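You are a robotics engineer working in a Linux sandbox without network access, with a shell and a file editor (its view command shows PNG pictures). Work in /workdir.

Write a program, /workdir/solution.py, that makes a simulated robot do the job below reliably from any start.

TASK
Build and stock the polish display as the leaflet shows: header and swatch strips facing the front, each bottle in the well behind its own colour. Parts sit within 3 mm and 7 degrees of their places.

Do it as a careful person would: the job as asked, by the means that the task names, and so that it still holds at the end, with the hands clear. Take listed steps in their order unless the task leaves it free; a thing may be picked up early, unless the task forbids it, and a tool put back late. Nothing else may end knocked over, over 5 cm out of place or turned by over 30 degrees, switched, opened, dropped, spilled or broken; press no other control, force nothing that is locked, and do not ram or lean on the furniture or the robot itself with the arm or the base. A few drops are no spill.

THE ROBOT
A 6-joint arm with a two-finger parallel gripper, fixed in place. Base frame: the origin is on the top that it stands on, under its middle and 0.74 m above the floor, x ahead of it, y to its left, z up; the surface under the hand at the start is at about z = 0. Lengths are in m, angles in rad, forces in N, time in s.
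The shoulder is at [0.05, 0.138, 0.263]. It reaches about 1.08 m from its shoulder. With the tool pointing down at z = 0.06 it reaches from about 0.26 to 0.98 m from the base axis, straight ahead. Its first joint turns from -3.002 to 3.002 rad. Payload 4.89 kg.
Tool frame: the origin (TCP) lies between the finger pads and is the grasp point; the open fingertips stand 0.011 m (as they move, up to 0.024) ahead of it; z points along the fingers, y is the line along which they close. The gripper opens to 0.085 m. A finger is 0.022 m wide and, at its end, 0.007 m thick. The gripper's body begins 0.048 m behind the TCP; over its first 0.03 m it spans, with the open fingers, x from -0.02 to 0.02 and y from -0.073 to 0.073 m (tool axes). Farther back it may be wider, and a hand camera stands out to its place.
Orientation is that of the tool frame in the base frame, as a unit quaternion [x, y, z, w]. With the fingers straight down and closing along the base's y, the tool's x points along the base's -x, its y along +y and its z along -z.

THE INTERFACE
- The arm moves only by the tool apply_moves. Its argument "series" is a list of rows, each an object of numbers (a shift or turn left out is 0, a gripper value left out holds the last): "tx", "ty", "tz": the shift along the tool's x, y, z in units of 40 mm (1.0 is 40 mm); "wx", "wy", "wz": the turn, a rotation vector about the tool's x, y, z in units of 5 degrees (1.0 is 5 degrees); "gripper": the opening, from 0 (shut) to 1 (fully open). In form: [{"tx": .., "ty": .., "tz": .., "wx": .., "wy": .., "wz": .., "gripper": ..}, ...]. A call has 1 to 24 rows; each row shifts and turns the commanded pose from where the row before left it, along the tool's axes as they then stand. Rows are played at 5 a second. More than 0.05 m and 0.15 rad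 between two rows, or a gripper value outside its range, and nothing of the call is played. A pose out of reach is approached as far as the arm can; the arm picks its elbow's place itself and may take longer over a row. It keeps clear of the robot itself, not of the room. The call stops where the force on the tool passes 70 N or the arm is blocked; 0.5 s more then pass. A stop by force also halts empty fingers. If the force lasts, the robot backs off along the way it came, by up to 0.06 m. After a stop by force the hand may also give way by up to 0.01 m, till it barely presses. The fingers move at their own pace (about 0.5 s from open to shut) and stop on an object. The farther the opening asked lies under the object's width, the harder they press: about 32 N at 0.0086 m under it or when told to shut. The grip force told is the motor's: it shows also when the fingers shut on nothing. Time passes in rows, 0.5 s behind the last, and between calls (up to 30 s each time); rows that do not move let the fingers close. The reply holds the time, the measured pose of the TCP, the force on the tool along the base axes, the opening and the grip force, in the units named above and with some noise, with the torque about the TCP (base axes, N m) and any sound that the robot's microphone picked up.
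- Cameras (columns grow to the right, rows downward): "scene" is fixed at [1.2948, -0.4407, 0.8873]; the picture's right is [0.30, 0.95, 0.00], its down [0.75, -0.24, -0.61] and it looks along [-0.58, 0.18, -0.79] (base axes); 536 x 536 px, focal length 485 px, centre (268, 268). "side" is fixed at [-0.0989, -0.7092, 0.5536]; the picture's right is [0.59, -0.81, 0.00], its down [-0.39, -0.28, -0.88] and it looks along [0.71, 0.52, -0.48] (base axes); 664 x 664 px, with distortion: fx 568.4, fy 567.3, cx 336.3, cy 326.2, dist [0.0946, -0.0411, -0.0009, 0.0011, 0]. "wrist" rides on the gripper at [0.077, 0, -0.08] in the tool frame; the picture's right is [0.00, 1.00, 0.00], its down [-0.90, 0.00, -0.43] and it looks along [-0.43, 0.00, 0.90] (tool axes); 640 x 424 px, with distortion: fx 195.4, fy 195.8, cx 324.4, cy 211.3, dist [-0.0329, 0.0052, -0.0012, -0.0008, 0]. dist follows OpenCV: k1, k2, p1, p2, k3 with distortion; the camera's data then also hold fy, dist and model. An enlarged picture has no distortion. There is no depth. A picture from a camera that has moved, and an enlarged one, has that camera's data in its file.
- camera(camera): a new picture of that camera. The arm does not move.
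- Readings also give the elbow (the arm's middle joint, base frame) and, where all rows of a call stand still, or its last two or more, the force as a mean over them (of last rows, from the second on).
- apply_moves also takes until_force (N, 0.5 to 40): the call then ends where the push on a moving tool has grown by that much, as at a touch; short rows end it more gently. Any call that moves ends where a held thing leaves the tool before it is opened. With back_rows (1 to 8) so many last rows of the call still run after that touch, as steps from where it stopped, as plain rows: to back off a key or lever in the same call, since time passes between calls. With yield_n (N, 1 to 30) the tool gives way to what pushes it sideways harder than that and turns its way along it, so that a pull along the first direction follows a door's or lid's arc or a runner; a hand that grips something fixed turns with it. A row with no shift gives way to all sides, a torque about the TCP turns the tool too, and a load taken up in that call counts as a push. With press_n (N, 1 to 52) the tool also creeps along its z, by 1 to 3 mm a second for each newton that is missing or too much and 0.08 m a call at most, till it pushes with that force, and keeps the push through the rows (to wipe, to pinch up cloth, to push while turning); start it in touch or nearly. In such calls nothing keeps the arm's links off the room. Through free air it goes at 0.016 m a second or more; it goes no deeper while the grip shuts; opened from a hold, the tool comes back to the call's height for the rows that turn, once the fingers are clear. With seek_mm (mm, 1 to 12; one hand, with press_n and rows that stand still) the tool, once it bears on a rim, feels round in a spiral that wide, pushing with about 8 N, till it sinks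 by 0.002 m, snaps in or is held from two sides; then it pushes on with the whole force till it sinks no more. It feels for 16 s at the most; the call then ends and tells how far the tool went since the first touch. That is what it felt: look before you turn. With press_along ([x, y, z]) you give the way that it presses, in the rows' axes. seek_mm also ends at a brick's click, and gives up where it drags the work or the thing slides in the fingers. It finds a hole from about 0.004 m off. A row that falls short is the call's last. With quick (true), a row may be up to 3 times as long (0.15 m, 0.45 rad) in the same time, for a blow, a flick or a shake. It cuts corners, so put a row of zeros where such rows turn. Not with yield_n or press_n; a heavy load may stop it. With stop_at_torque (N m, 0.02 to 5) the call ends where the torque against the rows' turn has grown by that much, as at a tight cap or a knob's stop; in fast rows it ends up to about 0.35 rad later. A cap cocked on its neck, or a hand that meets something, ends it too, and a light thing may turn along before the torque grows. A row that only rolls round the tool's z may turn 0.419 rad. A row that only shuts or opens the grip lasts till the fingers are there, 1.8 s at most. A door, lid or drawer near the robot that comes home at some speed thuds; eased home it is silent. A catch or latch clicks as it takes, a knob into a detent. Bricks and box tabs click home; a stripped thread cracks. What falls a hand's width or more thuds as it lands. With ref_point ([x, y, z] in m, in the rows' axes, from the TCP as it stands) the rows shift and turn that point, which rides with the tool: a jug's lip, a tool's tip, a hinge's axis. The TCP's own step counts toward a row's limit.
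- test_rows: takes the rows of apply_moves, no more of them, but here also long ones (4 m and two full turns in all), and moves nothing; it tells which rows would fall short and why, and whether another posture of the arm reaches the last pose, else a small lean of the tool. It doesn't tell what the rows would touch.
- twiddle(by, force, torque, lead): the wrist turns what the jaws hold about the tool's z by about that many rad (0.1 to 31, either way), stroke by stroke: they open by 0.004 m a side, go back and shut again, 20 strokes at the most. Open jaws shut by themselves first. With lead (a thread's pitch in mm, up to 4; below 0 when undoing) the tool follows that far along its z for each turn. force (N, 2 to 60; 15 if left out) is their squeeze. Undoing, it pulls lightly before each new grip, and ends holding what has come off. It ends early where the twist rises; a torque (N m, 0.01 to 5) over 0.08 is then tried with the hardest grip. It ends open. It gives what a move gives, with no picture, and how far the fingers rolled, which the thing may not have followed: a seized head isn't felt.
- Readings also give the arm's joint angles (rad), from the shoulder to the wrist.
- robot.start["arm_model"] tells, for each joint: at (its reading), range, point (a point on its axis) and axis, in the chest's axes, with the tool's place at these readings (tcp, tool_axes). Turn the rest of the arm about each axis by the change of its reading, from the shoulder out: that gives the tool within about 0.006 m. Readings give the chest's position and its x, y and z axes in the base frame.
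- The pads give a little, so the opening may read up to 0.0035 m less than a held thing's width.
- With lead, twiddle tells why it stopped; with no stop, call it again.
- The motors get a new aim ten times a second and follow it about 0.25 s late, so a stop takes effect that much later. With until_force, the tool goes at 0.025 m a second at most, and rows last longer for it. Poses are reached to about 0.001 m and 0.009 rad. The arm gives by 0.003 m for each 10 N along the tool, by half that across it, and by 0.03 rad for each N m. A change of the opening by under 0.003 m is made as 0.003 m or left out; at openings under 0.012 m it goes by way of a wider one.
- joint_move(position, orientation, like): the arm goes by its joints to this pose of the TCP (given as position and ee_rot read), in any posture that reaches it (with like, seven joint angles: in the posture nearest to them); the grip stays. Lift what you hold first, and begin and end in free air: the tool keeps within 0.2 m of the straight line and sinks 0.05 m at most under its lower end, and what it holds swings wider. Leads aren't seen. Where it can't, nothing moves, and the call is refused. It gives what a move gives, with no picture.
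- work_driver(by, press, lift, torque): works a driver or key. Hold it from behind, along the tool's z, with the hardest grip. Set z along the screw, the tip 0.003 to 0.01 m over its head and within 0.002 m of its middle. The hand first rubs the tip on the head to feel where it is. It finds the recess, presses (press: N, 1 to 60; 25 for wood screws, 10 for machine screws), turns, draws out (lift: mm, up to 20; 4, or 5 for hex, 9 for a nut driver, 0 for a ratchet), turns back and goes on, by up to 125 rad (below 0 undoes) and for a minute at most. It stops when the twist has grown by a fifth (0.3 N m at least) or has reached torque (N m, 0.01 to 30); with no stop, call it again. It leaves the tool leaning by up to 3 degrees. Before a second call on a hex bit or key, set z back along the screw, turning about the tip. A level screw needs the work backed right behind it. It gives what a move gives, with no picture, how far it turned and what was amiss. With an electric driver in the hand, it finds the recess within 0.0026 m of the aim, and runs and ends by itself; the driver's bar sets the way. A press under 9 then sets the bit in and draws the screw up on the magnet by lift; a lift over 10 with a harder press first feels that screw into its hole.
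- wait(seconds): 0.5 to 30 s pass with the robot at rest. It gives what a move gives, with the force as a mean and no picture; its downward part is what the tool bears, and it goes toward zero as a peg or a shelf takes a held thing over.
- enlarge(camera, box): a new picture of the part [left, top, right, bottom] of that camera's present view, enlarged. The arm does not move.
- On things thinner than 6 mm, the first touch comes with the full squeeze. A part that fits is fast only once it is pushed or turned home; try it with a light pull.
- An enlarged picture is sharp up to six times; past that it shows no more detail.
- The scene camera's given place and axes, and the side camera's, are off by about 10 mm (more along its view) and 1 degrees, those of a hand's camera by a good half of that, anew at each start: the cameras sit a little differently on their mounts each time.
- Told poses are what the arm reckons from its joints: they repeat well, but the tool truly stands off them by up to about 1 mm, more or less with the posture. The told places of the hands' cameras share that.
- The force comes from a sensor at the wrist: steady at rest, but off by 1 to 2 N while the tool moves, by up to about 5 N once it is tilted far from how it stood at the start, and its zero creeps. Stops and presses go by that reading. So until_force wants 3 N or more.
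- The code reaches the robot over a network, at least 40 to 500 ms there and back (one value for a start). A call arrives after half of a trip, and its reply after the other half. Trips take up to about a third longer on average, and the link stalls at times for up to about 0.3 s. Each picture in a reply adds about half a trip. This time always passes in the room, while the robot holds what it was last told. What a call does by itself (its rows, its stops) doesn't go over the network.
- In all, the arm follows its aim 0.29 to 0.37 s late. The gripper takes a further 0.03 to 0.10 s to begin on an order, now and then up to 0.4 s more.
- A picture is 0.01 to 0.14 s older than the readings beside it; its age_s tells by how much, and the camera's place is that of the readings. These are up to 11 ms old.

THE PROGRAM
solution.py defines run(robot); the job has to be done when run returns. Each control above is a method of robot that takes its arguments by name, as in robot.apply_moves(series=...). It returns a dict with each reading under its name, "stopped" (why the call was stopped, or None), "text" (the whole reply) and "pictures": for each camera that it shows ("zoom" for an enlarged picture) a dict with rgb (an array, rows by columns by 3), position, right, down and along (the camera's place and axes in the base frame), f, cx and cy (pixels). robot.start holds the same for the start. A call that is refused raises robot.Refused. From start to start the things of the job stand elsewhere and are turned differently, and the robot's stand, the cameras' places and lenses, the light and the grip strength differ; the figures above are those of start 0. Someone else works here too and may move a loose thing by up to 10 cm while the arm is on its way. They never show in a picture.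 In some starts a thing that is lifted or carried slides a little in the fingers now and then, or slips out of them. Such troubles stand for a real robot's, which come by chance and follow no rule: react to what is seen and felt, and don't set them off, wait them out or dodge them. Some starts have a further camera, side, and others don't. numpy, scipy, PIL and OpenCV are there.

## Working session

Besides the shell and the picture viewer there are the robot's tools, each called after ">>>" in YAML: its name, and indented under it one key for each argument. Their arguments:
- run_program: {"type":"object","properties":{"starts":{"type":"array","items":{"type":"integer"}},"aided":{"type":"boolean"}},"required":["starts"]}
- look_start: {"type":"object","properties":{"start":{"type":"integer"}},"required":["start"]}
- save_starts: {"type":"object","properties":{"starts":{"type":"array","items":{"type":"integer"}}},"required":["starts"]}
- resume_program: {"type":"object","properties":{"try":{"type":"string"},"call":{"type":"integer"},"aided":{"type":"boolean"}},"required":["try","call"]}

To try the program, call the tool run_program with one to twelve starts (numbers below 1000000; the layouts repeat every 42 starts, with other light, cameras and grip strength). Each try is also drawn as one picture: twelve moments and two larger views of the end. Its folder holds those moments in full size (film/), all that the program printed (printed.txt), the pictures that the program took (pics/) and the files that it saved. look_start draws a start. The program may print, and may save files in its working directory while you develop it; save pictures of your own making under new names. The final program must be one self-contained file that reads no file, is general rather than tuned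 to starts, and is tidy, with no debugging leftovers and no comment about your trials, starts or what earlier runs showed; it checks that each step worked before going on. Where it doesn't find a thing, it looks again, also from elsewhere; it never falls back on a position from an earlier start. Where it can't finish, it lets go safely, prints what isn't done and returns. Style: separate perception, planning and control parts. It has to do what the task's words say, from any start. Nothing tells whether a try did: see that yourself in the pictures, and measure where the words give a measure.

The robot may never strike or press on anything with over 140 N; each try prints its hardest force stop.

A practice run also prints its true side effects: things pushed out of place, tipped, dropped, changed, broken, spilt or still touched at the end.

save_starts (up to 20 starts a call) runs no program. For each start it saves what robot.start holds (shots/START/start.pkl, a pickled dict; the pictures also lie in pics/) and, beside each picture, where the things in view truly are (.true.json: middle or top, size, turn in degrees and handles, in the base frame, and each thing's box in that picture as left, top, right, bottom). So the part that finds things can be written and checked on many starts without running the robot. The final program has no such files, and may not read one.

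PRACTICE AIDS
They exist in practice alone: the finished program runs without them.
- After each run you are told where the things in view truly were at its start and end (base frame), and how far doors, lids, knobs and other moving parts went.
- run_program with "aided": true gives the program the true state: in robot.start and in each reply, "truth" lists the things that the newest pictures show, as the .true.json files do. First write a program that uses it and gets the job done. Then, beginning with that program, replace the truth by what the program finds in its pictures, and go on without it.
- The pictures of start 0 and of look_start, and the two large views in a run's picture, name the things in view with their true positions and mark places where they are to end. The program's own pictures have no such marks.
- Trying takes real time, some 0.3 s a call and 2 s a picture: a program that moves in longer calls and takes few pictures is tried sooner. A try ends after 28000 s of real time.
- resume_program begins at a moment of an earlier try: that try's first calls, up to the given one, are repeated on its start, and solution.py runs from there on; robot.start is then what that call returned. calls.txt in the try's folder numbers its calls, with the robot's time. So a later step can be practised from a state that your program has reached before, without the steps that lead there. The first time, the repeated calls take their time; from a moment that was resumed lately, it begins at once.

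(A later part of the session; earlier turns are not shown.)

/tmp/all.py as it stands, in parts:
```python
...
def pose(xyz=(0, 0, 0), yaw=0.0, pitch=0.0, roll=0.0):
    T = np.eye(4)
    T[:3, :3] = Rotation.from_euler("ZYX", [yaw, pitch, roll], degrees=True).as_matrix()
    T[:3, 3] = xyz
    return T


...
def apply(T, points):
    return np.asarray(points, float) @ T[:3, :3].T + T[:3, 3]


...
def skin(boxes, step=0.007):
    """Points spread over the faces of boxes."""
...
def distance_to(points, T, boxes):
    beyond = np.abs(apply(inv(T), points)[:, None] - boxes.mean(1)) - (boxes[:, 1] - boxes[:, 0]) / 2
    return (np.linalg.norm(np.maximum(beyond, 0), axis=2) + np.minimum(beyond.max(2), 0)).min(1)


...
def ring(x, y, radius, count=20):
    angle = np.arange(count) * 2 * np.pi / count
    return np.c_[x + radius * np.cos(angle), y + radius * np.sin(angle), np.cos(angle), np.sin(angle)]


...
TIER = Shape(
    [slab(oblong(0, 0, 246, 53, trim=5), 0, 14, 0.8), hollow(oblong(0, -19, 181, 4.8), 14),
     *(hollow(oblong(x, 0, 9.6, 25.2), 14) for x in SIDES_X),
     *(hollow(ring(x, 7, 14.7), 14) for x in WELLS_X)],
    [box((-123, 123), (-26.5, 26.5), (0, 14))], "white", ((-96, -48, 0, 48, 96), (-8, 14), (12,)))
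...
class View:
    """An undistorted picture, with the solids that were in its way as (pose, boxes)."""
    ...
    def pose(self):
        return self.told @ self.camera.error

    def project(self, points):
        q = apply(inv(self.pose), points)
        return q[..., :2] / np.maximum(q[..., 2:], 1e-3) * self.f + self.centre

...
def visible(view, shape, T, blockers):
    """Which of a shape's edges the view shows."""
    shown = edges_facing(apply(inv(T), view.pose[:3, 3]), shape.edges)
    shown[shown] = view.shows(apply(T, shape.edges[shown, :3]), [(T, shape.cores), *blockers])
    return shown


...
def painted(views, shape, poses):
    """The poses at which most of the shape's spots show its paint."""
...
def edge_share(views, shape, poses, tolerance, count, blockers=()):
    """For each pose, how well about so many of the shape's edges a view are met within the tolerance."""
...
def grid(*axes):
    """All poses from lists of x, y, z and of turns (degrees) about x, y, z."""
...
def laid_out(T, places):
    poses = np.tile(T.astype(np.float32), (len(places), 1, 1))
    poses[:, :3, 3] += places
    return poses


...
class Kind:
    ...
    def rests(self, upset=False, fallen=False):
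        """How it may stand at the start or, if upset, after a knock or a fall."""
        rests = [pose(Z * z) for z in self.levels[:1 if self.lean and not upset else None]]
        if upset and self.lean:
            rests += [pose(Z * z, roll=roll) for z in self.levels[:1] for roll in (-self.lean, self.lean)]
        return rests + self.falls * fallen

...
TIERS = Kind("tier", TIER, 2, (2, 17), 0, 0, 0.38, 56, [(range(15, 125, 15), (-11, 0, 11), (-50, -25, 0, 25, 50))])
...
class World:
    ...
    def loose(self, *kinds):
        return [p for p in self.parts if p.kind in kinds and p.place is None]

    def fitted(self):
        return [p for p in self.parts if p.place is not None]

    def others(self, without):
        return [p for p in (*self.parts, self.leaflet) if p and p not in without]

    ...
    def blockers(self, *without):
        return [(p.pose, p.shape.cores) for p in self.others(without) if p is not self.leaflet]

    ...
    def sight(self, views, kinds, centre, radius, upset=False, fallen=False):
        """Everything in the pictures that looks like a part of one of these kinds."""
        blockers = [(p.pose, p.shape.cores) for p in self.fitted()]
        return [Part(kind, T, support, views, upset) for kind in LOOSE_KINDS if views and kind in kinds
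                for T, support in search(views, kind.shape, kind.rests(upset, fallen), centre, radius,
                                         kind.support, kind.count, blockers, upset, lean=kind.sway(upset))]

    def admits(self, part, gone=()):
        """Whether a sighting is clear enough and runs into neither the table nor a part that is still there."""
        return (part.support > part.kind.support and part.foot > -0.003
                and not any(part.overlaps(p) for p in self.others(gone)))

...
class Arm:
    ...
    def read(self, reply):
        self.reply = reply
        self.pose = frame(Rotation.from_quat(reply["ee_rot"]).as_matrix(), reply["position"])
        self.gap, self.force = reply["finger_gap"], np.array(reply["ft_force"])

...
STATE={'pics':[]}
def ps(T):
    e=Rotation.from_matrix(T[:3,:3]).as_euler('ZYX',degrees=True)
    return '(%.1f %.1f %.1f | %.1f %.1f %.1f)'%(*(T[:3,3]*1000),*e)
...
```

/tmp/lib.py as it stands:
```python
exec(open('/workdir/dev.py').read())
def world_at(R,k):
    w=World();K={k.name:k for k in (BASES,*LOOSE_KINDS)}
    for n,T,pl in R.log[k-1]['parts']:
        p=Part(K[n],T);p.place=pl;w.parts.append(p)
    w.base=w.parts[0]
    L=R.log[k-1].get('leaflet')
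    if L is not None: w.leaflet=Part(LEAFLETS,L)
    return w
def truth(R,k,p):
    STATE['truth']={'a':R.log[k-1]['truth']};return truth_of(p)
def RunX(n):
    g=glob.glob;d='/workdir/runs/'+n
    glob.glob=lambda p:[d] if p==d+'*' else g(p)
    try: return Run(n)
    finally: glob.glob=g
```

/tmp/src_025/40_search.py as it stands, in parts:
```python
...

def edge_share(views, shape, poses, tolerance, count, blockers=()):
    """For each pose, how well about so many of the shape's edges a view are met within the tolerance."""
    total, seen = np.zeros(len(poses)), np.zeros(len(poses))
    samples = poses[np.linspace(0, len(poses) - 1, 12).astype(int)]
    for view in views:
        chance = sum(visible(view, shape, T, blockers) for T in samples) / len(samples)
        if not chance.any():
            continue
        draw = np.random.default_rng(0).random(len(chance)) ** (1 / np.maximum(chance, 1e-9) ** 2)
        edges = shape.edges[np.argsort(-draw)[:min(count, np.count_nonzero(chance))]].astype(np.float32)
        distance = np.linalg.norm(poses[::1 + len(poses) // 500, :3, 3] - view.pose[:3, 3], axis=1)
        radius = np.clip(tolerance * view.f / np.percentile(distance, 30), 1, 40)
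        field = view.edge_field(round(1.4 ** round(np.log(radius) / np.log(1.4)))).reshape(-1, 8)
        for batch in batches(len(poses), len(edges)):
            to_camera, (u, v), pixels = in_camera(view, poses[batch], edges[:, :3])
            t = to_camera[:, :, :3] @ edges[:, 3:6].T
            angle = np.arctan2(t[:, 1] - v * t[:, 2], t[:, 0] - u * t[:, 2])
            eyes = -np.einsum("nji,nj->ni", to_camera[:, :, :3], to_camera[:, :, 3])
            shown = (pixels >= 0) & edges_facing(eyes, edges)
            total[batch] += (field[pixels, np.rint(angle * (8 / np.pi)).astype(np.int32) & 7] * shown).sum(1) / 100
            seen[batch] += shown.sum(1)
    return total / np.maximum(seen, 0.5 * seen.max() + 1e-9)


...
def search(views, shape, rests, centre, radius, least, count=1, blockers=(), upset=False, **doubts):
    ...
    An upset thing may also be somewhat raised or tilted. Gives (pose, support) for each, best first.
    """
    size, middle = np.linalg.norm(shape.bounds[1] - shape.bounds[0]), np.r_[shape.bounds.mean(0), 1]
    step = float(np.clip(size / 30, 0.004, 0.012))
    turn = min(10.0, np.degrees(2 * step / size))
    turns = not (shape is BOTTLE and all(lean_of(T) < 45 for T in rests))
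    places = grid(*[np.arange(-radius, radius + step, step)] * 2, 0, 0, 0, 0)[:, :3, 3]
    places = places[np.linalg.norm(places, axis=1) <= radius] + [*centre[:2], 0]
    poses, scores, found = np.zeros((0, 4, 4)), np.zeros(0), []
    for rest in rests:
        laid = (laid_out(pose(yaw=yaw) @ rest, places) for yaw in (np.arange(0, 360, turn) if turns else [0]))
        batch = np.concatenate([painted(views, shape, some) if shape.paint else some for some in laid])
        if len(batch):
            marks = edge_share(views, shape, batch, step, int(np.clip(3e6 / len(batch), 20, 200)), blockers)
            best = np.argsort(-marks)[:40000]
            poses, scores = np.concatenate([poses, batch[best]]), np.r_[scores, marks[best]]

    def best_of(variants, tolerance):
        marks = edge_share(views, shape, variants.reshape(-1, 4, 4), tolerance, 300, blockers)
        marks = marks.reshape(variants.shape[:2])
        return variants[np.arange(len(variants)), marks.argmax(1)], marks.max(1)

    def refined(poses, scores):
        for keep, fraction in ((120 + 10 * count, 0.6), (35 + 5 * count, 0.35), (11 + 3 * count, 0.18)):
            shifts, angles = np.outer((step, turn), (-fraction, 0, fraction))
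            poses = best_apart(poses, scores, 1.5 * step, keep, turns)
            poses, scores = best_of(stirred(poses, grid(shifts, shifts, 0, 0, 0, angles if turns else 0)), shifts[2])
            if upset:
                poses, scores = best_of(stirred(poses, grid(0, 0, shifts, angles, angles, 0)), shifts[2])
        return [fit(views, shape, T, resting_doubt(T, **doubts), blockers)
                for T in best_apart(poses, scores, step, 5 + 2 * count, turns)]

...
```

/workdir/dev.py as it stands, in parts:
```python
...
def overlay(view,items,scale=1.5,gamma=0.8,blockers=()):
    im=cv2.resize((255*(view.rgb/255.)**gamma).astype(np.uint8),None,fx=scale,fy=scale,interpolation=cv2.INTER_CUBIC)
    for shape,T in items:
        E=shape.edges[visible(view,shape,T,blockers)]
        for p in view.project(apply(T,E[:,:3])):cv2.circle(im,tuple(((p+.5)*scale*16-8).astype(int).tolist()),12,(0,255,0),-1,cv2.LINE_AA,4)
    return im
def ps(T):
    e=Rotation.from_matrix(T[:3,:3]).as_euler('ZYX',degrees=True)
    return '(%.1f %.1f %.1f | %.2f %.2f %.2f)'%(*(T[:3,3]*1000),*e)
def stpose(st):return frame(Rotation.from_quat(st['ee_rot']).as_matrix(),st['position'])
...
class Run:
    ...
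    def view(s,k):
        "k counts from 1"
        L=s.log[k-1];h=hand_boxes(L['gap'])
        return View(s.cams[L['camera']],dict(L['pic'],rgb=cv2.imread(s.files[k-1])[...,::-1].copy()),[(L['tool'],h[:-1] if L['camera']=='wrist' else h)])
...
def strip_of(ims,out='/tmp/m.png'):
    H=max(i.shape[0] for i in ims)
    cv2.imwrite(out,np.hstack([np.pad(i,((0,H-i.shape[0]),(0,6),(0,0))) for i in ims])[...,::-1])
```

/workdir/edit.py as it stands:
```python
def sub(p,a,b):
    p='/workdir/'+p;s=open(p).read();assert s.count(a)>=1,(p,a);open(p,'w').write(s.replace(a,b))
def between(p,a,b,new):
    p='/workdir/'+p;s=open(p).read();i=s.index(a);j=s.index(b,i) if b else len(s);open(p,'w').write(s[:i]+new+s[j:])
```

```bash
cd /workdir; cat > /tmp/d11.py <<'E'
exec(open('/tmp/lib.py').read())
R=RunX('025_start33');w=world_at(R,72);p=w.loose(TIERS)[0];views=[R.view(71),R.view(72)]
B=[(q.pose,q.shape.cores) for q in w.fitted()]
Tt=pose((0.6906,-0.2924,0.0877),180,0,46.3);mid=np.r_[TIER.bounds.mean(0),1];mt=(Tt@mid)[:3];print(mt, p.pose[:3,3])
shape=TIER;centre=p.pose[:3,3];radius=0.17;rests=TIERS.rests(True,True)
size=np.linalg.norm(shape.bounds[1] - shape.bounds[0]);step=float(np.clip(size / 30, 0.004, 0.012));turn=min(10.0, np.degrees(2 * step / size));print(step,turn)
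places = grid(*[np.arange(-radius, radius + step, step)] * 2, 0, 0, 0, 0)[:, :3, 3]
places = places[np.linalg.norm(places, axis=1) <= radius] + [*centre[:2], 0]
rows=[]
for rest in rests:
    t=time.time()
    laid = (laid_out(pose(yaw=yaw) @ rest, places) for yaw in np.arange(0, 360, turn))
    batch = np.concatenate([painted(views, shape, some) for some in laid]);t1=time.time()
    if len(batch):
        n=int(np.clip(3e6 / len(batch), 20, 200))
        marks = edge_share(views, shape, batch, step, n, B)
        d=np.linalg.norm((batch@mid)[:,:3]-mt,axis=1);a=np.degrees(np.arccos(np.clip((np.einsum('nij,ij->n',batch[:,:3,:3],Tt[:3,:3])-1)/2,-1,1)))
        near=(d<0.012)&(a<8)
        print(ps(rest),len(batch),n,'max %.2f'%marks.max(),'p99 %.2f'%np.percentile(marks,99),ps(batch[marks.argmax()]),'near',near.sum(),marks[near].max() if near.any() else '', '%.2f %.2f'%(t1-t,time.time()-t1))
E
python /tmp/d11.py
```

```text
[ 0.69 -0.29  0.09] [ 0.69 -0.32  0.15]
0.008401124263388139 3.819718634205488
(0.0 0.0 2.0 | 0.00 0.00 0.00) 54319 55 max 0.62 p99 0.48 (697.9 -234.9 2.0 | 7.64 0.00 0.00) near 0  0.15 0.73
(0.0 0.0 17.0 | 0.00 0.00 0.00) 57853 51 max 0.57 p99 0.46 (714.7 -260.1 17.0 | 3.82 0.00 0.00) near 0  0.12 0.40
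(0.0 -3.0 8.7 | 0.00 0.00 -25.00) 55262 54 max 0.55 p99 0.45 (672.9 -363.9 8.7 | 3.82 0.00 -25.00) near 0  0.10 0.39
(0.0 0.0 8.0 | 0.00 0.00 0.00) 55852 53 max 0.52 p99 0.39 (731.5 -218.1 8.0 | 0.00 0.00 0.00) near 0  0.11 0.44
(0.0 3.0 8.7 | 0.00 0.00 25.00) 55885 53 max 0.51 p99 0.35 (604.1 -195.6 8.7 | 152.79 0.00 25.00) near 0  0.10 0.37
(1.3 0.0 23.1 | 0.00 -11.00 0.00) 58540 51 max 0.58 p99 0.45 (688.2 -260.1 23.1 | 179.53 -11.00 0.00) near 0  0.12 0.38
(0.0 -5.4 25.5 | 0.00 0.00 -50.00) 57312 52 max 0.67 p99 0.53 (622.3 -464.8 25.5 | 179.53 -0.00 -50.00) near 0  0.09 0.40
(0.0 -3.0 23.7 | 0.00 0.00 -25.00) 58379 51 max 0.63 p99 0.49 (672.5 -271.5 23.7 | -4.77 0.00 -25.00) near 0  0.13 0.46
(0.0 0.0 23.0 | 0.00 0.00 0.00) 58883 50 max 0.61 p99 0.47 (706.3 -260.1 23.0 | 3.82 0.00 0.00) near 0  0.18 0.38
(0.0 3.0 23.7 | 0.00 0.00 25.00) 58779 51 max 0.57 p99 0.44 (604.1 -204.0 23.7 | 152.79 0.00 25.00) near 0  0.10 0.46
(0.0 5.4 25.5 | 0.00 0.00 50.00) 58155 51 max 0.65 p99 0.47 (638.7 -464.8 25.5 | 3.82 0.00 50.00) near 0  0.11 0.42
(-1.3 0.0 23.1 | 0.00 11.00 0.00) 58460 51 max 0.53 p99 0.43 (713.4 -260.2 23.1 | 3.82 11.00 0.00) near 0  0.10 0.40
(0.9 -5.4 40.6 | 0.00 -11.00 -50.00) 60194 49 max 0.64 p99 0.52 (622.2 -456.3 40.6 | 171.89 -11.00 -50.00) near 0  0.13 0.39
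(1.2 -3.0 38.8 | 0.00 -11.00 -25.00) 61034 49 max 0.60 p99 0.45 (688.3 -257.2 38.8 | 179.53 -11.00 -25.00) near 0  0.12 0.39
(1.3 0.0 38.1 | 0.00 -11.00 0.00) 61910 48 max 0.61 p99 0.45 (688.2 -260.1 38.1 | 179.53 -11.00 0.00) near 0  0.15 0.41
(1.2 3.0 38.8 | -0.00 -11.00 25.00) 61906 48 max 0.59 p99 0.43 (688.3 -263.1 38.8 | 179.53 -11.00 25.00) near 0  0.12 0.37
(0.9 5.4 40.6 | -0.00 -11.00 50.00) 61763 48 max 0.67 p99 0.51 (672.2 -189.9 40.6 | -176.65 -11.00 50.00) near 0  0.11 0.40
(0.0 -5.4 40.5 | 0.00 0.00 -50.00) 60268 49 max 0.72 p99 0.52 (605.2 -456.4 40.5 | -176.65 -0.00 -50.00) near 0  0.11 0.40
(0.0 -3.0 38.7 | 0.00 0.00 -25.00) 61140 49 max 0.60 p99 0.45 (689.5 -248.8 38.7 | 179.53 -0.00 -25.00) near 0  0.11 0.39
(0.0 0.0 38.0 | 0.00 0.00 0.00) 62126 48 max 0.63 p99 0.46 (689.5 -260.1 38.0 | 179.53 0.00 0.00) near 0  0.13 0.42
(0.0 3.0 38.7 | 0.00 0.00 25.00) 61777 48 max 0.60 p99 0.46 (689.3 -257.2 38.7 | 3.82 -0.00 25.00) near 0  0.14 0.36
(0.0 5.4 40.5 | 0.00 0.00 50.00) 61619 48 max 0.68 p99 0.50 (638.7 -456.4 40.5 | 3.82 0.00 50.00) near 0  0.09 0.40
(-0.9 -5.4 40.6 | -0.00 11.00 -50.00) 60223 49 max 0.71 p99 0.54 (605.7 -456.3 40.6 | -172.83 11.00 -50.00) near 0  0.09 0.44
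(-1.2 -3.0 38.8 | -0.00 11.00 -25.00) 61234 48 max 0.58 p99 0.46 (699.3 -257.3 38.8 | 175.71 11.00 -25.00) near 0  0.10 0.40
(-1.3 0.0 38.1 | 0.00 11.00 0.00) 61930 48 max 0.60 p99 0.46 (690.8 -251.8 38.1 | 175.71 11.00 -0.00) near 0  0.11 0.37
(-1.2 3.0 38.8 | 0.00 11.00 25.00) 61731 48 max 0.57 p99 0.45 (688.1 -265.7 38.8 | 3.82 11.00 25.00) near 0  0.12 0.39
(-0.9 5.4 40.6 | 0.00 11.00 50.00) 61521 48 max 0.66 p99 0.51 (647.5 -456.3 40.6 | -8.59 11.00 50.00) near 0  0.12 0.35
(0.9 -5.4 55.6 | 0.00 -11.00 -50.00) 63695 47 max 0.69 p99 0.55 (638.6 -439.6 55.6 | 175.71 -11.00 -50.00) near 0  0.11 0.42
(1.2 -3.0 53.8 | 0.00 -11.00 -25.00) 64810 46 max 0.60 p99 0.46 (696.5 -248.9 53.8 | -176.65 -11.00 -25.00) near 0  0.11 0.39
(1.3 0.0 53.1 | 0.00 -11.00 0.00) 65373 45 max 0.64 p99 0.48 (688.2 -251.8 53.1 | -176.65 -11.00 -0.00) near 0  0.10 0.39
(1.2 3.0 53.8 | -0.00 -11.00 25.00) 65355 45 max 0.62 p99 0.46 (688.3 -263.1 53.8 | 179.53 -11.00 25.00) near 0  0.11 0.41
(0.9 5.4 55.6 | -0.00 -11.00 50.00) 64504 46 max 0.71 p99 0.53 (579.7 -198.3 55.6 | -176.65 -11.00 50.00) near 0  0.10 0.34
(0.0 -5.4 55.5 | 0.00 0.00 -50.00) 63950 46 max 0.79 p99 0.56 (605.5 -448.0 55.5 | 179.53 -0.00 -50.00) near 0  0.11 0.38
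(0.0 -3.0 53.7 | 0.00 0.00 -25.00) 64598 46 max 0.67 p99 0.48 (689.5 -248.8 53.7 | 179.53 -0.00 -25.00) near 0  0.12 0.40
(0.0 0.0 53.0 | 0.00 0.00 0.00) 65262 45 max 0.65 p99 0.47 (689.5 -260.1 53.0 | 179.53 0.00 0.00) near 0  0.11 0.39
(0.0 3.0 53.7 | 0.00 0.00 25.00) 65528 45 max 0.57 p99 0.41 (689.5 -263.1 53.7 | 179.53 0.00 25.00) near 0  0.11 0.41
(0.0 5.4 55.5 | 0.00 0.00 50.00) 64712 46 max 0.67 p99 0.50 (672.7 -189.9 55.5 | 179.53 0.00 50.00) near 0  0.12 0.43
(-0.9 -5.4 55.6 | -0.00 11.00 -50.00) 63829 47 max 0.67 p99 0.51 (605.7 -439.5 55.6 | -172.83 11.00 -50.00) near 0  0.15 0.41
(-1.2 -3.0 53.8 | -0.00 11.00 -25.00) 65052 46 max 0.58 p99 0.44 (690.5 -248.7 53.8 | -176.65 11.00 -25.00) near 0  0.12 0.39
(-1.3 0.0 53.1 | 0.00 11.00 0.00) 65530 45 max 0.59 p99 0.44 (690.8 -251.8 53.1 | 175.71 11.00 -0.00) near 0  0.12 0.63
(-1.2 3.0 53.8 | 0.00 11.00 25.00) 65342 45 max 0.62 p99 0.47 (690.7 -296.7 53.8 | 179.53 11.00 25.00) near 0  0.09 0.46
(-0.9 5.4 55.6 | 0.00 11.00 50.00) 64454 46 max 0.74 p99 0.55 (690.7 -307.5 55.6 | -176.65 11.00 50.00) near 0  0.12 0.39
(0.9 -5.4 70.6 | 0.00 -11.00 -50.00) 67393 44 max 0.70 p99 0.55 (579.5 -439.6 70.6 | 179.53 -11.00 -50.00) near 0  0.13 0.39
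(1.2 -3.0 68.8 | 0.00 -11.00 -25.00) 68445 43 max 0.59 p99 0.47 (691.1 -304.9 68.8 | 7.64 -11.00 -25.00) near 0  0.12 0.47
(1.3 0.0 68.1 | 0.00 -11.00 0.00) 69126 43 max 0.58 p99 0.46 (688.2 -251.6 68.1 | 175.71 -11.00 0.00) near 0  0.14 0.39
(1.2 3.0 68.8 | -0.00 -11.00 25.00) 68900 43 max 0.58 p99 0.45 (687.9 -296.5 68.8 | 171.89 -11.00 25.00) near 0  0.11 0.37
(0.9 5.4 70.6 | -0.00 -11.00 50.00) 68065 44 max 0.69 p99 0.51 (587.8 -189.9 70.6 | 179.53 -11.00 50.00) near 0  0.14 0.39
(0.0 -5.4 70.5 | 0.00 0.00 -50.00) 67054 44 max 0.72 p99 0.54 (622.0 -431.2 70.5 | -176.65 -0.00 -50.00) near 0  0.11 0.35
(0.0 -3.0 68.7 | 0.00 0.00 -25.00) 69048 43 max 0.61 p99 0.48 (689.5 -248.8 68.7 | 179.53 -0.00 -25.00) near 0  0.14 0.41
(0.0 0.0 68.0 | 0.00 0.00 0.00) 69048 43 max 0.58 p99 0.44 (689.5 -260.1 68.0 | 179.53 0.00 0.00) near 0  0.11 0.40
(0.0 3.0 68.7 | 0.00 0.00 25.00) 68681 43 max 0.61 p99 0.48 (689.5 -263.1 68.7 | 179.53 0.00 25.00) near 0  0.13 0.44
(0.0 5.4 70.5 | 0.00 0.00 50.00) 68418 43 max 0.72 p99 0.54 (689.5 -307.5 70.5 | 179.53 0.00 50.00) near 0  0.12 0.41
(-0.9 -5.4 70.6 | -0.00 11.00 -50.00) 67255 44 max 0.69 p99 0.55 (605.7 -431.1 70.6 | -172.83 11.00 -50.00) near 0  0.09 0.48
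(-1.2 -3.0 68.8 | -0.00 11.00 -25.00) 68317 43 max 0.61 p99 0.47 (690.9 -248.9 68.8 | 175.71 11.00 -25.00) near 0  0.16 0.47
(-1.3 0.0 68.1 | 0.00 11.00 0.00) 69079 43 max 0.62 p99 0.46 (690.8 -260.2 68.1 | 175.71 11.00 -0.00) near 0  0.10 0.50
(-1.2 3.0 68.8 | 0.00 11.00 25.00) 69100 43 max 0.60 p99 0.47 (690.9 -263.0 68.8 | -176.65 11.00 25.00) near 0  0.16 0.48
(-0.9 5.4 70.6 | 0.00 11.00 50.00) 68566 43 max 0.68 p99 0.54 (690.7 -299.1 70.6 | -176.65 11.00 50.00) near 0  0.10 0.45
(0.9 -5.4 85.6 | 0.00 -11.00 -50.00) 70671 42 max 0.69 p99 0.54 (690.7 -307.4 85.6 | 3.82 -11.00 -50.00) near 0  0.12 0.47
(1.2 -3.0 83.8 | 0.00 -11.00 -25.00) 71663 41 max 0.68 p99 0.51 (690.9 -296.6 83.8 | 3.82 -11.00 -25.00) near 0  0.10 0.44
(1.3 0.0 83.1 | 0.00 -11.00 0.00) 72192 41 max 0.66 p99 0.48 (690.8 -293.7 83.1 | 3.82 -11.00 -0.00) near 0  0.10 0.47
(1.2 3.0 83.8 | -0.00 -11.00 25.00) 72316 41 max 0.64 p99 0.49 (687.9 -288.1 83.8 | 171.89 -11.00 25.00) near 0  0.13 0.47
(0.9 5.4 85.6 | -0.00 -11.00 50.00) 71197 42 max 0.69 p99 0.55 (562.9 -215.1 85.6 | -176.65 -11.00 50.00) near 0  0.13 0.41
(0.0 -5.4 85.5 | 0.00 0.00 -50.00) 70620 42 max 0.77 p99 0.57 (563.2 -422.8 85.5 | -176.65 -0.00 -50.00) near 0  0.14 0.40
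(0.0 -3.0 83.7 | 0.00 0.00 -25.00) 71686 41 max 0.67 p99 0.47 (689.5 -296.7 83.7 | 0.00 0.00 -25.00) near 0  0.10 0.43
(0.0 0.0 83.0 | 0.00 0.00 0.00) 72342 41 max 0.68 p99 0.47 (689.5 -293.8 83.0 | 3.82 0.00 0.00) near 0  0.12 0.47
(0.0 3.0 83.7 | 0.00 0.00 25.00) 71970 41 max 0.64 p99 0.48 (689.5 -288.3 83.7 | 179.53 0.00 25.00) near 0  0.18 0.49
(0.0 5.4 85.5 | 0.00 0.00 50.00) 71425 42 max 0.68 p99 0.54 (596.4 -422.9 85.5 | 7.64 0.00 50.00) near 21 0.6430666666666667 0.16 0.46
(-0.9 -5.4 85.6 | -0.00 11.00 -50.00) 70326 42 max 0.72 p99 0.55 (579.3 -215.1 85.6 | -0.95 11.00 -50.00) near 0  0.09 0.43
(-1.2 -3.0 83.8 | -0.00 11.00 -25.00) 71491 41 max 0.60 p99 0.44 (688.5 -296.8 83.8 | 3.82 11.00 -25.00) near 0  0.13 0.43
(-1.3 0.0 83.1 | 0.00 11.00 0.00) 72032 41 max 0.62 p99 0.46 (688.2 -293.8 83.1 | 0.00 11.00 0.00) near 0  0.10 0.39
(-1.2 3.0 83.8 | 0.00 11.00 25.00) 72362 41 max 0.59 p99 0.43 (690.5 -288.4 83.8 | 175.71 11.00 25.00) near 0  0.10 0.38
(-0.9 5.4 85.6 | 0.00 11.00 50.00) 71409 42 max 0.68 p99 0.54 (620.7 -414.6 85.6 | 7.64 11.00 50.00) near 0  0.10 0.47
(0.9 -5.4 100.6 | 0.00 -11.00 -50.00) 73548 40 max 0.75 p99 0.55 (579.5 -414.4 100.6 | 179.53 -11.00 -50.00) near 0  0.11 0.45
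(1.2 -3.0 98.8 | 0.00 -11.00 -25.00) 74850 40 max 0.65 p99 0.46 (690.5 -296.8 98.8 | -4.77 -11.00 -25.00) near 0  0.14 0.47
(1.3 0.0 98.1 | 0.00 -11.00 0.00) 75557 39 max 0.67 p99 0.48 (690.8 -293.8 98.1 | -0.95 -11.00 0.00) near 0  0.14 0.41
(1.2 3.0 98.8 | -0.00 -11.00 25.00) 75678 39 max 0.64 p99 0.49 (690.7 -282.4 98.8 | 0.00 -11.00 25.00) near 0  0.12 0.46
(0.9 5.4 100.6 | -0.00 -11.00 50.00) 74387 40 max 0.72 p99 0.56 (654.3 -248.5 100.6 | 171.89 -11.00 50.00) near 0  0.12 0.38
(0.0 -5.4 100.5 | 0.00 0.00 -50.00) 73897 40 max 0.74 p99 0.56 (571.2 -414.4 100.5 | -172.83 -0.00 -50.00) near 0  0.13 0.42
(0.0 -3.0 98.7 | 0.00 0.00 -25.00) 75110 39 max 0.65 p99 0.46 (689.7 -296.7 98.7 | 3.82 0.00 -25.00) near 0  0.11 0.43
(0.0 0.0 98.0 | 0.00 0.00 0.00) 75854 39 max 0.69 p99 0.47 (689.5 -293.8 98.0 | 0.00 0.00 0.00) near 0  0.10 0.42
(0.0 3.0 98.7 | 0.00 0.00 25.00) 75851 39 max 0.65 p99 0.48 (689.5 -290.8 98.7 | 0.00 0.00 25.00) near 0  0.14 0.44
(0.0 5.4 100.5 | 0.00 0.00 50.00) 74496 40 max 0.68 p99 0.55 (621.9 -240.3 100.5 | 175.71 0.00 50.00) near 0  0.15 0.44
(-0.9 -5.4 100.6 | -0.00 11.00 -50.00) 73413 40 max 0.71 p99 0.52 (587.7 -215.1 100.6 | -0.95 11.00 -50.00) near 0  0.12 0.41
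(-1.2 -3.0 98.8 | -0.00 11.00 -25.00) 74835 40 max 0.66 p99 0.47 (730.1 -296.6 98.8 | -4.77 11.00 -25.00) near 0  0.12 0.43
(-1.3 0.0 98.1 | 0.00 11.00 0.00) 75429 39 max 0.64 p99 0.47 (688.2 -293.9 98.1 | 7.64 11.00 -0.00) near 0  0.13 0.43
(-1.2 3.0 98.8 | 0.00 11.00 25.00) 75712 39 max 0.62 p99 0.46 (690.7 -288.3 98.8 | 179.53 11.00 25.00) near 0  0.10 0.38
(-0.9 5.4 100.6 | 0.00 11.00 50.00) 74447 40 max 0.71 p99 0.52 (562.1 -223.4 100.6 | 156.61 11.00 50.00) near 0  0.10 0.39
(0.9 -5.4 115.6 | 0.00 -11.00 -50.00) 76410 39 max 0.70 p99 0.55 (690.7 -290.6 115.6 | 3.82 -11.00 -50.00) near 0  0.12 0.41
(1.2 -3.0 113.8 | 0.00 -11.00 -25.00) 77671 38 max 0.62 p99 0.48 (691.3 -288.0 113.8 | 11.46 -11.00 -25.00) near 0  0.10 0.41
(1.3 0.0 113.1 | 0.00 -11.00 0.00) 78704 38 max 0.57 p99 0.46 (780.6 -268.6 113.1 | -176.65 -11.00 -0.00) near 0  0.11 0.41
(1.2 3.0 113.8 | -0.00 -11.00 25.00) 78627 38 max 0.59 p99 0.44 (687.9 -279.7 113.8 | 171.89 -11.00 25.00) near 0  0.12 0.41
(0.9 5.4 115.6 | -0.00 -11.00 50.00) 77632 38 max 0.74 p99 0.57 (655.7 -248.8 115.6 | -172.83 -11.00 50.00) near 0  0.14 0.43
(0.0 -5.4 115.5 | 0.00 0.00 -50.00) 77171 38 max 0.74 p99 0.57 (579.5 -240.2 115.5 | -8.59 -0.00 -50.00) near 0  0.09 0.41
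(0.0 -3.0 113.7 | 0.00 0.00 -25.00) 77779 38 max 0.58 p99 0.43 (689.7 -296.7 113.7 | 3.82 0.00 -25.00) near 0  0.14 0.44
(0.0 0.0 113.0 | 0.00 0.00 0.00) 78979 37 max 0.64 p99 0.49 (689.5 -293.8 113.0 | -0.95 0.00 0.00) near 0  0.14 0.43
(0.0 3.0 113.7 | 0.00 0.00 25.00) 78832 38 max 0.61 p99 0.48 (689.5 -282.4 113.7 | 0.00 0.00 25.00) near 0  0.10 0.46
(0.0 5.4 115.5 | 0.00 0.00 50.00) 78131 38 max 0.77 p99 0.57 (672.7 -248.7 115.5 | 179.53 0.00 50.00) near 0  0.13 0.48
(-0.9 -5.4 115.6 | -0.00 11.00 -50.00) 76645 39 max 0.68 p99 0.55 (620.3 -248.4 115.6 | -12.41 11.00 -50.00) near 0  0.10 0.42
(-1.2 -3.0 113.8 | -0.00 11.00 -25.00) 77809 38 max 0.61 p99 0.44 (730.1 -288.2 113.8 | -4.77 11.00 -25.00) near 0  0.12 0.41
(-1.3 0.0 113.1 | 0.00 11.00 0.00) 78689 38 max 0.62 p99 0.47 (696.6 -302.4 113.1 | 11.46 11.00 0.00) near 0  0.13 0.45
(-1.2 3.0 113.8 | 0.00 11.00 25.00) 78588 38 max 0.58 p99 0.47 (687.9 -291.0 113.8 | 7.64 11.00 25.00) near 0  0.10 0.43
(-0.9 5.4 115.6 | 0.00 11.00 50.00) 77704 38 max 0.71 p99 0.55 (690.7 -282.3 115.6 | -176.65 11.00 50.00) near 0  0.09 0.41
```

```bash
cd /workdir; cp -r src /tmp/src_026; cat > /tmp/e1.py <<'E'
from edit import *
sub('src/40_search.py','''def edge_share(views''','''def propped(shape, poses, solids):
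    """At which poses a shape rests on the table, a holder or the solids, with its middle between its props."""
    points = (skin(shape.boxes, 0.04) - shape.bounds.mean(0)) @ poses[:, :3, :3].transpose(0, 2, 1)
    places = (points + (poses @ np.r_[shape.bounds.mean(0), 1])[:, None, :3]).reshape(-1, 3)
    touching = np.any([places[:, 2] < 0.025, *(distance_to(places, *solid) < 0.013 for solid in solids)], 0)
    spans = points[..., :2] @ ring(0, 0, 1, 8)[:, :2].T
    return np.where(touching.reshape(len(poses), -1, 1), spans, -1).max(1).min(1) > -0.005


def edge_share(views''')
sub('src/40_search.py','''            best = np.argsort(-marks)[:40000]
''','''            best = np.argsort(-marks)[:2000 if upset else 40000]
            best = best[propped(shape, batch[best], blockers)] if upset else best
''')
E
python /tmp/e1.py 2>&1 || PYTHONPATH=/workdir python /tmp/e1.py; python /tmp/d9.py
```

```text
100 48
(645.6 -169.7 24.2 | -0.92 4.72 -50.89) [ 646.03 -164.32   28.59] 0.3972435762172521 False 74.44395565986633
(644.9 -169.7 24.2 | -0.94 4.65 -50.76) 0.292802291913758 False
```

```bash
cd /workdir; cat > /tmp/d11.py <<'E'
exec(open('/tmp/lib.py').read())
R=RunX('025_start33');w=world_at(R,72);p=w.loose(TIERS)[0];views=[R.view(71),R.view(72)]
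B=[(q.pose,q.shape.cores) for q in w.fitted()]
Tt=pose((0.6906,-0.2924,0.0877),180,0,46.3);mid=np.r_[TIER.bounds.mean(0),1];mt=(Tt@mid)[:3]
print(propped(TIER,Tt[None],B))
_b=best_apart
def best_apart(poses,scores,cell,count,turns):
    def near(batch):
        d=np.linalg.norm((batch@mid)[:,:3]-mt,axis=1);a=np.degrees(np.arccos(np.clip((np.einsum('nij,ij->n',batch[:,:3,:3],Tt[:3,:3])-1)/2,-1,1)))
        return (d<0.012)&(a<10)
    out=_b(poses,scores,cell,count,turns);n=near(poses)
    print('stage',len(poses),count,'near in',n.sum(),scores[n].max() if n.any() else None,'rank',(scores>scores[n].max()).sum() if n.any() else None,'near out',near(out).sum(),'top',scores.max(),[ps(T) for T in out[:3]],round(time.time()-t))
    if count<12: STATE['out_']=out
    return out
t=time.time()
S=w.sight(views,[TIERS],p.pose[:3,3],0.17,True,True)
for s in S: print(ps(s.pose),apply(s.pose,s.shape.bounds.mean(0))*1000,s.support,w.admits(s,[p]),time.time()-t)
strip_of([overlay(v,[(TIER,T) for T in STATE['out_'][:4]],1.3,blockers=B) for v in views])
E
python /tmp/d11.py
```

```text
[ True]
stage 100610 140 near in 35 0.6430666666666667 rank 301 near out 0 top 0.7435064935064936 ['(690.7 -307.5 55.6 | -176.65 11.00 50.00)', '(689.9 -307.5 85.5 | 3.82 -0.00 -50.00)', '(689.5 -307.5 85.5 | 0.00 0.00 -50.00)'] 68
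stage 140 45 near in 0 None rank None near out 0 top 0.689442379182156 ['(689.5 -302.5 95.5 | 0.00 0.00 -50.00)', '(689.9 -302.5 95.5 | 1.48 2.35 -52.23)', '(627.2 -168.1 25.5 | -0.95 2.29 -50.04)'] 69
stage 45 17 near in 0 None rank None near out 0 top 0.6985528756957328 ['(689.9 -302.5 98.4 | 0.11 1.02 -53.57)', '(689.5 -299.5 95.5 | 0.00 0.00 -48.66)', '(638.7 -454.3 32.5 | 1.53 0.00 50.00)'] 69
stage 17 9 near in 0 None rank None near out 0 top 0.6210079575596817 ['(604.0 -446.5 43.4 | -179.95 -2.98 -50.61)', '(638.7 -454.3 32.5 | 1.53 -0.02 50.69)', '(641.7 -456.8 28.4 | 1.52 -0.71 50.67)'] 69
stage 94982 140 near in 35 0.6430666666666667 rank 262 near out 0 top 0.7435064935064936 ['(690.7 -307.5 55.6 | -176.65 11.00 50.00)', '(689.9 -307.5 85.5 | 3.82 -0.00 -50.00)', '(689.5 -307.5 85.5 | 0.00 0.00 -50.00)'] 69
stage 140 45 near in 0 None rank None near out 0 top 0.6956346153846155 ['(689.5 -302.5 95.5 | 0.00 0.00 -50.00)', '(689.9 -302.5 95.5 | 1.48 2.35 -52.23)', '(689.5 -302.5 65.5 | 179.57 2.31 52.27)'] 70
stage 45 17 near in 0 None rank None near out 0 top 0.6943494423791821 ['(689.9 -302.5 98.4 | 0.18 1.01 -50.90)', '(689.5 -299.5 95.5 | 0.00 0.00 -48.66)', '(635.4 -448.4 38.4 | -178.95 -0.00 -50.00)'] 70
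stage 17 9 near in 0 None rank None near out 0 top 0.6353980099502488 ['(635.4 -448.4 39.9 | -178.95 -0.69 -50.01)', '(605.5 -446.5 43.4 | -179.95 -2.98 -50.61)', '(638.7 -454.3 32.5 | 1.53 -0.02 50.69)'] 70
(645.6 -169.7 24.2 | -0.92 4.72 -50.89) [ 646.03 -164.32   28.59] 0.3972435762172521 False 70.37461829185486
```

View /tmp/m.png

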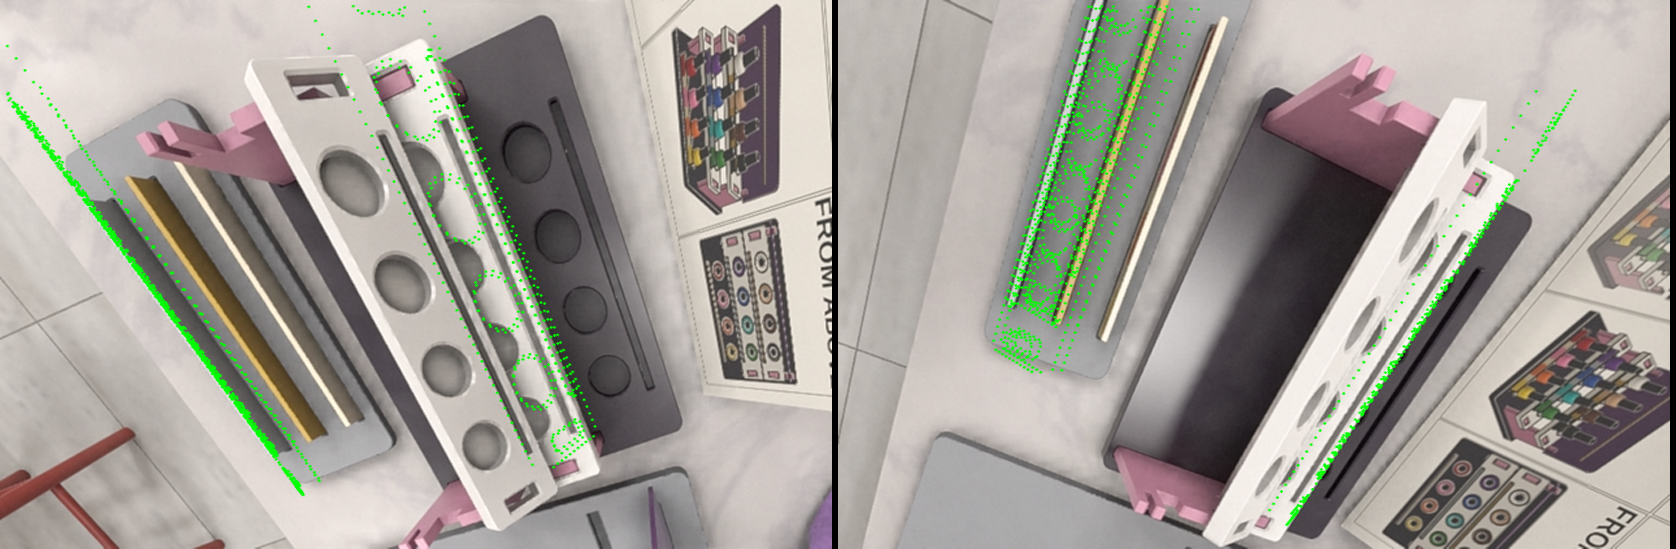

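```bash
cd /workdir; cat > /tmp/e1.py <<'E'
from edit import *
sub('src/40_search.py','''            poses = best_apart(poses, scores, 1.5 * step, keep, turns)
''','''            poses = best_apart(poses, scores, 1.5 * step, keep * width, turns)
''')
sub('src/40_search.py','''best_apart(poses, scores, step, 5 + 2 * count, turns)]''','''best_apart(poses, scores, step, (5 + 2 * count) * width, turns)]''')
sub('src/40_search.py','''    poses, scores, found = np.zeros((0, 4, 4)), np.zeros(0), []
''','''    poses, scores, found, width = np.zeros((0, 4, 4)), np.zeros(0), [], 1 + len(rests) // 20
''')
E
PYTHONPATH=/workdir python /tmp/e1.py; sed -i 's/count<12/count<60/' /tmp/d11.py; python /tmp/d11.py | cut -c1-220
```

```text
[ True]
stage 100610 840 near in 35 0.6430666666666667 rank 301 near out 0 top 0.7435064935064936 ['(690.7 -307.5 55.6 | -176.65 11.00 50.00)', '(689.9 -307.5 85.5 | 3.82 -0.00 -50.00)', '(689.5 -307.5 85.5 | 0.00 0.00 -50.00)']
stage 840 270 near in 0 None rank None near out 0 top 0.7075890985324947 ['(689.4 -310.9 80.5 | -0.90 -2.33 -52.25)', '(689.5 -302.5 100.5 | 0.05 -2.29 -52.29)', '(689.5 -302.5 65.5 | 179.57 2.31 52.27)'] 70
stage 270 102 near in 0 None rank None near out 0 top 0.6902371541501976 ['(689.5 -302.5 97.6 | 0.01 -0.95 -50.96)', '(689.1 -312.6 78.5 | -0.94 -1.45 -53.60)', '(689.5 -305.4 62.5 | 179.61 0.98 53.62)'] 71
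stage 102 54 near in 0 None rank None near out 0 top 0.6345187165775401 ['(638.3 -454.3 32.5 | 1.53 -0.02 50.69)', '(667.6 -255.7 75.0 | -179.07 -2.37 54.28)', '(687.0 -259.0 70.6 | 178.63 7.55 54.52)'] 71
stage 38453 840 near in 20 0.6301333333333334 rank 133 near out 0 top 0.7187272727272728 ['(605.2 -456.4 40.5 | -176.65 -0.00 -50.00)', '(689.4 -232.0 40.6 | 7.64 11.00 -50.00)', '(680.8 -448.0 40.5 | -176.65 -0.00 -50.0
stage 840 270 near in 0 None rank None near out 0 top 0.704417670682731 ['(689.5 -304.2 100.5 | -2.25 -2.38 -52.20)', '(696.1 -257.0 85.6 | -174.69 10.80 52.32)', '(635.4 -451.4 35.5 | -178.95 -0.00 -50.00)'] 74
stage 270 102 near in 0 None rank None near out 0 top 0.6950187265917602 ['(689.4 -302.0 97.6 | 0.18 -1.01 -49.10)', '(635.4 -448.4 38.4 | -178.95 -0.00 -50.00)', '(605.5 -448.0 40.5 | 179.33 -3.63 -49.90)'] 75
stage 102 54 near in 0 None rank None near out 0 top 0.6458212560386474 ['(635.4 -448.4 39.9 | -178.95 -0.69 -50.01)', '(638.7 -454.3 32.5 | 1.53 -0.02 50.69)', '(646.1 -448.4 39.9 | -178.95 -0.69 -50.01)'] 75
stage 25046 840 near in 15 0.6301333333333334 rank 56 near out 0 top 0.7187272727272728 ['(605.2 -456.4 40.5 | -176.65 -0.00 -50.00)', '(689.4 -232.0 40.6 | 7.64 11.00 -50.00)', '(680.8 -448.0 40.5 | -176.65 -0.00 -50.00
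stage 840 270 near in 0 None rank None near out 0 top 0.6957285429141715 ['(689.5 -304.2 100.5 | -2.25 -2.38 -52.20)', '(635.4 -451.4 35.5 | -178.95 -0.00 -50.00)', '(602.5 -448.0 40.5 | 178.00 -2.29 -49.92)'] 78
stage 270 102 near in 0 None rank None near out 0 top 0.6671428571428571 ['(689.5 -301.2 97.6 | -0.95 -1.02 -50.88)', '(638.3 -454.3 32.5 | 1.53 0.00 50.00)', '(638.3 -456.8 28.4 | 2.48 -1.34 49.94)'] 79
stage 102 54 near in 0 None rank None near out 0 top 0.6465194805194804 ['(639.8 -454.3 32.5 | 1.53 -0.02 50.69)', '(635.4 -449.9 37.0 | -178.26 0.71 -50.67)', '(604.0 -448.0 42.0 | 178.64 -4.31 -49.89)'] 79
(691.1 -253.8 47.2 | 179.79 0.14 -23.93) [ 691.12 -256.64   53.55] 0.6197860837197958 False 80.43882465362549
(702.0 -282.8 15.6 | -2.31 -4.24 -61.80) [ 701.97 -276.58   18.86] 0.4538409585929433 False 80.43949437141418
(691.2 -312.8 80.3 | -0.08 -0.13 -62.41) [ 691.23 -306.59   83.54] 0.42366428594650396 False 80.44154524803162
(708.5 -262.0 84.5 | -0.04 -0.05 -55.56) [ 708.49 -256.18   88.46] 0.3964773145953353 False 80.44542217254639
(645.9 -169.8 24.2 | -0.88 4.77 -50.88) [ 646.34 -164.36   28.6 ] 0.3955176056103683 False 80.44590163230896
```

```bash
cd /workdir; cat > /tmp/e1.py <<'E'
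from edit import *
sub('src/40_search.py','''best_apart(poses, scores, 1.5 * step, keep * width, turns)''','''best_apart(poses, scores, 1.5 * step, keep * width, turns * width)''')
sub('src/40_search.py','''(5 + 2 * count) * width, turns)]''','''(5 + 2 * count) * width, turns * width)]''')
E
PYTHONPATH=/workdir python /tmp/e1.py; python /tmp/d11.py | cut -c1-220 > /tmp/o1.txt &
cat > /tmp/d12.py <<'E'
s=open('/tmp/d11.py').read()
s=s.replace("_b=best_apart","""
_em=View.edge_map
def wiped(v):
    m=np.ones(v.size[::-1],np.uint8);BB=w.blockers(p)
    for q in w.others([p]):
        E=q.shape.edges[visible(v,q.shape,q.pose,BB)]
        for a,b in zip(*(v.project(apply(q.pose,E[:,:3]+k*E[:,3:6])).astype(int).tolist() for k in (-.003,.003))): cv2.line(m,a,b,0,5)
    return _em(v)*m[...,None]
M={v:wiped(v) for v in views}
View.edge_map=lambda v:M[v]
_b=best_apart""").replace("strip_of([","strip_of([np.repeat(M[v].max(2)[...,None],3,2) for v in views],'/tmp/m2.png');strip_of([")
exec(s)
E
python /tmp/d12.py | cut -c1-220 > /tmp/o2.txt; wait; cat /tmp/o1.txt /tmp/o2.txt
```

```text
[ True]
stage 100610 840 near in 35 0.6430666666666667 rank 301 near out 8 top 0.7435064935064936 ['(690.7 -307.5 55.6 | -176.65 11.00 50.00)', '(689.9 -307.5 85.5 | 3.82 -0.00 -50.00)', '(689.5 -307.5 85.5 | 0.00 0.00 -50.00)']
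stage 840 270 near in 8 0.7764377682403434 rank 0 near out 3 top 0.7764377682403434 ['(689.5 -294.1 85.5 | 179.53 -0.02 47.71)', '(689.5 -288.3 88.7 | 179.57 2.31 27.27)', '(689.5 -302.5 95.5 | 0.00 0.00 -50.00)'] 165
stage 270 102 near in 8 0.7944025157232705 rank 0 near out 8 top 0.7944025157232705 ['(689.5 -294.1 88.4 | 179.54 1.33 49.03)', '(689.7 -284.9 91.6 | 179.72 0.04 21.37)', '(638.4 -448.4 38.4 | -177.61 1.34 -49.94)'] 166
stage 102 54 near in 8 0.7080180180180181 rank 0 near out 6 top 0.7080180180180181 ['(689.5 -294.1 88.4 | 179.53 0.64 48.35)', '(636.9 -448.4 39.9 | -177.62 0.68 -50.66)', '(642.4 -452.8 34.0 | 2.22 -0.65 49.99)'] 167
stage 45757 840 near in 0 None rank None near out 0 top 0.7435064935064936 ['(690.7 -307.5 55.6 | -176.65 11.00 50.00)', '(690.3 -299.1 55.6 | 179.53 11.00 50.00)', '(689.5 -307.5 70.5 | 179.53 0.00 50.00)'] 169
stage 840 270 near in 0 None rank None near out 0 top 0.6949028077753779 ['(689.5 -302.5 65.5 | 179.57 2.31 52.27)', '(686.5 -304.1 60.5 | -178.99 -2.33 52.25)', '(635.4 -451.4 35.5 | -178.95 -0.00 -50.00)'] 174
stage 270 102 near in 1 0.5420469083155651 rank 116 near out 1 top 0.6481136950904393 ['(638.3 -456.8 28.4 | 2.48 -1.34 49.94)', '(640.8 -454.3 32.5 | 2.86 -0.96 50.01)', '(689.4 -310.4 78.5 | 0.19 0.07 -53.63)'] 175
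stage 102 54 near in 1 0.39551102204408817 rank 91 near out 0 top 0.5653687315634219 ['(603.8 -448.4 40.5 | 179.75 -2.29 -50.73)', '(639.8 -456.8 30.0 | 2.47 -1.37 50.63)', '(640.3 -459.8 25.5 | 4.04 -3.05 50.69)'] 175
stage 21193 840 near in 0 None rank None near out 0 top 0.7187272727272728 ['(605.2 -456.4 40.5 | -176.65 -0.00 -50.00)', '(605.9 -448.0 40.5 | 175.71 -0.00 -50.00)', '(680.8 -448.0 40.5 | -176.65 -0.00 -50.00)'] 177
stage 840 270 near in 0 None rank None near out 0 top 0.6868434343434343 ['(638.7 -451.4 35.5 | 1.53 0.00 50.00)', '(638.7 -459.8 25.5 | 1.53 -2.29 49.94)', '(635.4 -451.4 35.5 | 1.53 0.00 50.00)'] 178
stage 270 102 near in 0 None rank None near out 0 top 0.6336551724137931 ['(638.7 -454.3 32.5 | 1.53 0.00 50.00)', '(635.4 -454.3 32.5 | 1.53 0.00 50.00)', '(602.9 -448.4 40.6 | 176.69 -7.37 -50.16)'] 179
stage 102 54 near in 0 None rank None near out 0 top 0.5842349726775956 ['(608.0 -448.0 40.5 | 178.69 -3.64 -50.59)', '(601.4 -448.4 40.6 | 176.00 -7.37 -50.16)', '(638.7 -454.3 32.5 | 1.53 -0.02 50.69)'] 179
(691.1 -253.9 47.2 | 179.79 0.12 -23.68) [ 691.1  -256.68   53.57] 0.6206483651440506 False 180.67657113075256
(690.6 -292.4 87.7 | 179.97 0.12 46.35) [ 690.59 -287.38   92.52] 0.5417419395646033 True 180.68264651298523
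(706.4 -282.4 14.9 | -1.23 -2.11 -61.91) [ 706.39 -276.27   18.24] 0.47503116135900997 False 180.6831271648407
(688.8 -312.8 80.3 | -0.09 -0.13 -62.46) [ 688.81 -306.6    83.56] 0.42240028670903174 False 180.68530368804932
(665.6 -253.8 72.7 | 179.83 0.27 55.51) [ 665.63 -248.03   76.62] 0.41180835084373896 False 180.68813490867615
(644.8 -169.7 24.3 | -0.92 4.71 -50.87) [ 645.24 -164.31   28.65] 0.3975140475889435 False 180.68888449668884
[ True]
stage 103990 840 near in 35 0.6658666666666666 rank 52 near out 17 top 0.7308450704225352 ['(689.9 -307.5 85.5 | 3.82 -0.00 -50.00)', '(698.2 -299.1 70.5 | -176.65 0.00 50.00)', '(689.5 -307.5 70.5 | 179.53 0.00 50.00)']
stage 840 270 near in 22 0.713895486935867 rank 0 near out 10 top 0.713895486935867 ['(689.5 -294.1 85.5 | 179.53 -0.02 47.71)', '(686.5 -294.1 85.5 | -178.95 0.04 47.71)', '(689.9 -302.5 95.5 | 1.48 2.35 -52.23)'] 163
stage 270 102 near in 21 0.6614412811387901 rank 0 near out 15 top 0.6614412811387901 ['(689.4 -294.1 88.4 | 179.73 1.39 49.04)', '(689.9 -302.5 98.4 | 0.18 1.01 -50.90)', '(689.8 -290.7 82.6 | -176.52 -3.70 51.06)'] 165
stage 102 54 near in 18 0.5592364990689013 rank 0 near out 12 top 0.5592364990689013 ['(689.4 -294.1 86.9 | -179.57 0.69 49.72)', '(617.8 -184.5 40.6 | -174.99 -12.33 49.90)', '(615.9 -184.4 40.6 | -178.30 -8.73 50.77)']
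stage 67489 840 near in 0 None rank None near out 0 top 0.6383928571428571 ['(801.7 -335.4 85.6 | 95.49 -11.00 50.00)', '(801.7 -343.8 100.6 | 95.49 -11.00 50.00)', '(801.7 -343.5 100.6 | 91.67 -11.00 50.00)'] 168
stage 840 270 near in 0 None rank None near out 0 top 0.5906166219839143 ['(625.2 -164.7 20.5 | -2.48 2.29 -50.10)', '(630.6 -164.7 20.5 | -3.24 2.29 -50.13)', '(642.0 -164.7 20.5 | -2.48 2.29 -50.10)'] 171
stage 270 102 near in 0 None rank None near out 0 top 0.5723262839879154 ['(588.7 -179.4 37.6 | 172.13 3.78 50.88)', '(588.8 -179.5 37.6 | 167.11 11.00 50.00)', '(588.2 -184.4 45.6 | -178.19 -8.71 50.07)'] 173
stage 102 54 near in 0 None rank None near out 0 top 0.4547682119205298 ['(629.7 -167.6 17.5 | -2.55 2.88 -51.46)', '(587.2 -179.4 37.6 | 172.13 3.78 50.88)', '(587.3 -179.5 37.6 | 166.46 10.33 50.16)'] 173
(690.6 -292.4 87.7 | 179.97 0.12 46.36) [ 690.58 -287.38   92.52] 0.5412816723084581 True 175.20298027992249
(688.5 -312.8 80.4 | -0.09 -0.14 -62.52) [ 688.55 -306.63   83.65] 0.42150164342704877 False 175.2048363685608
```

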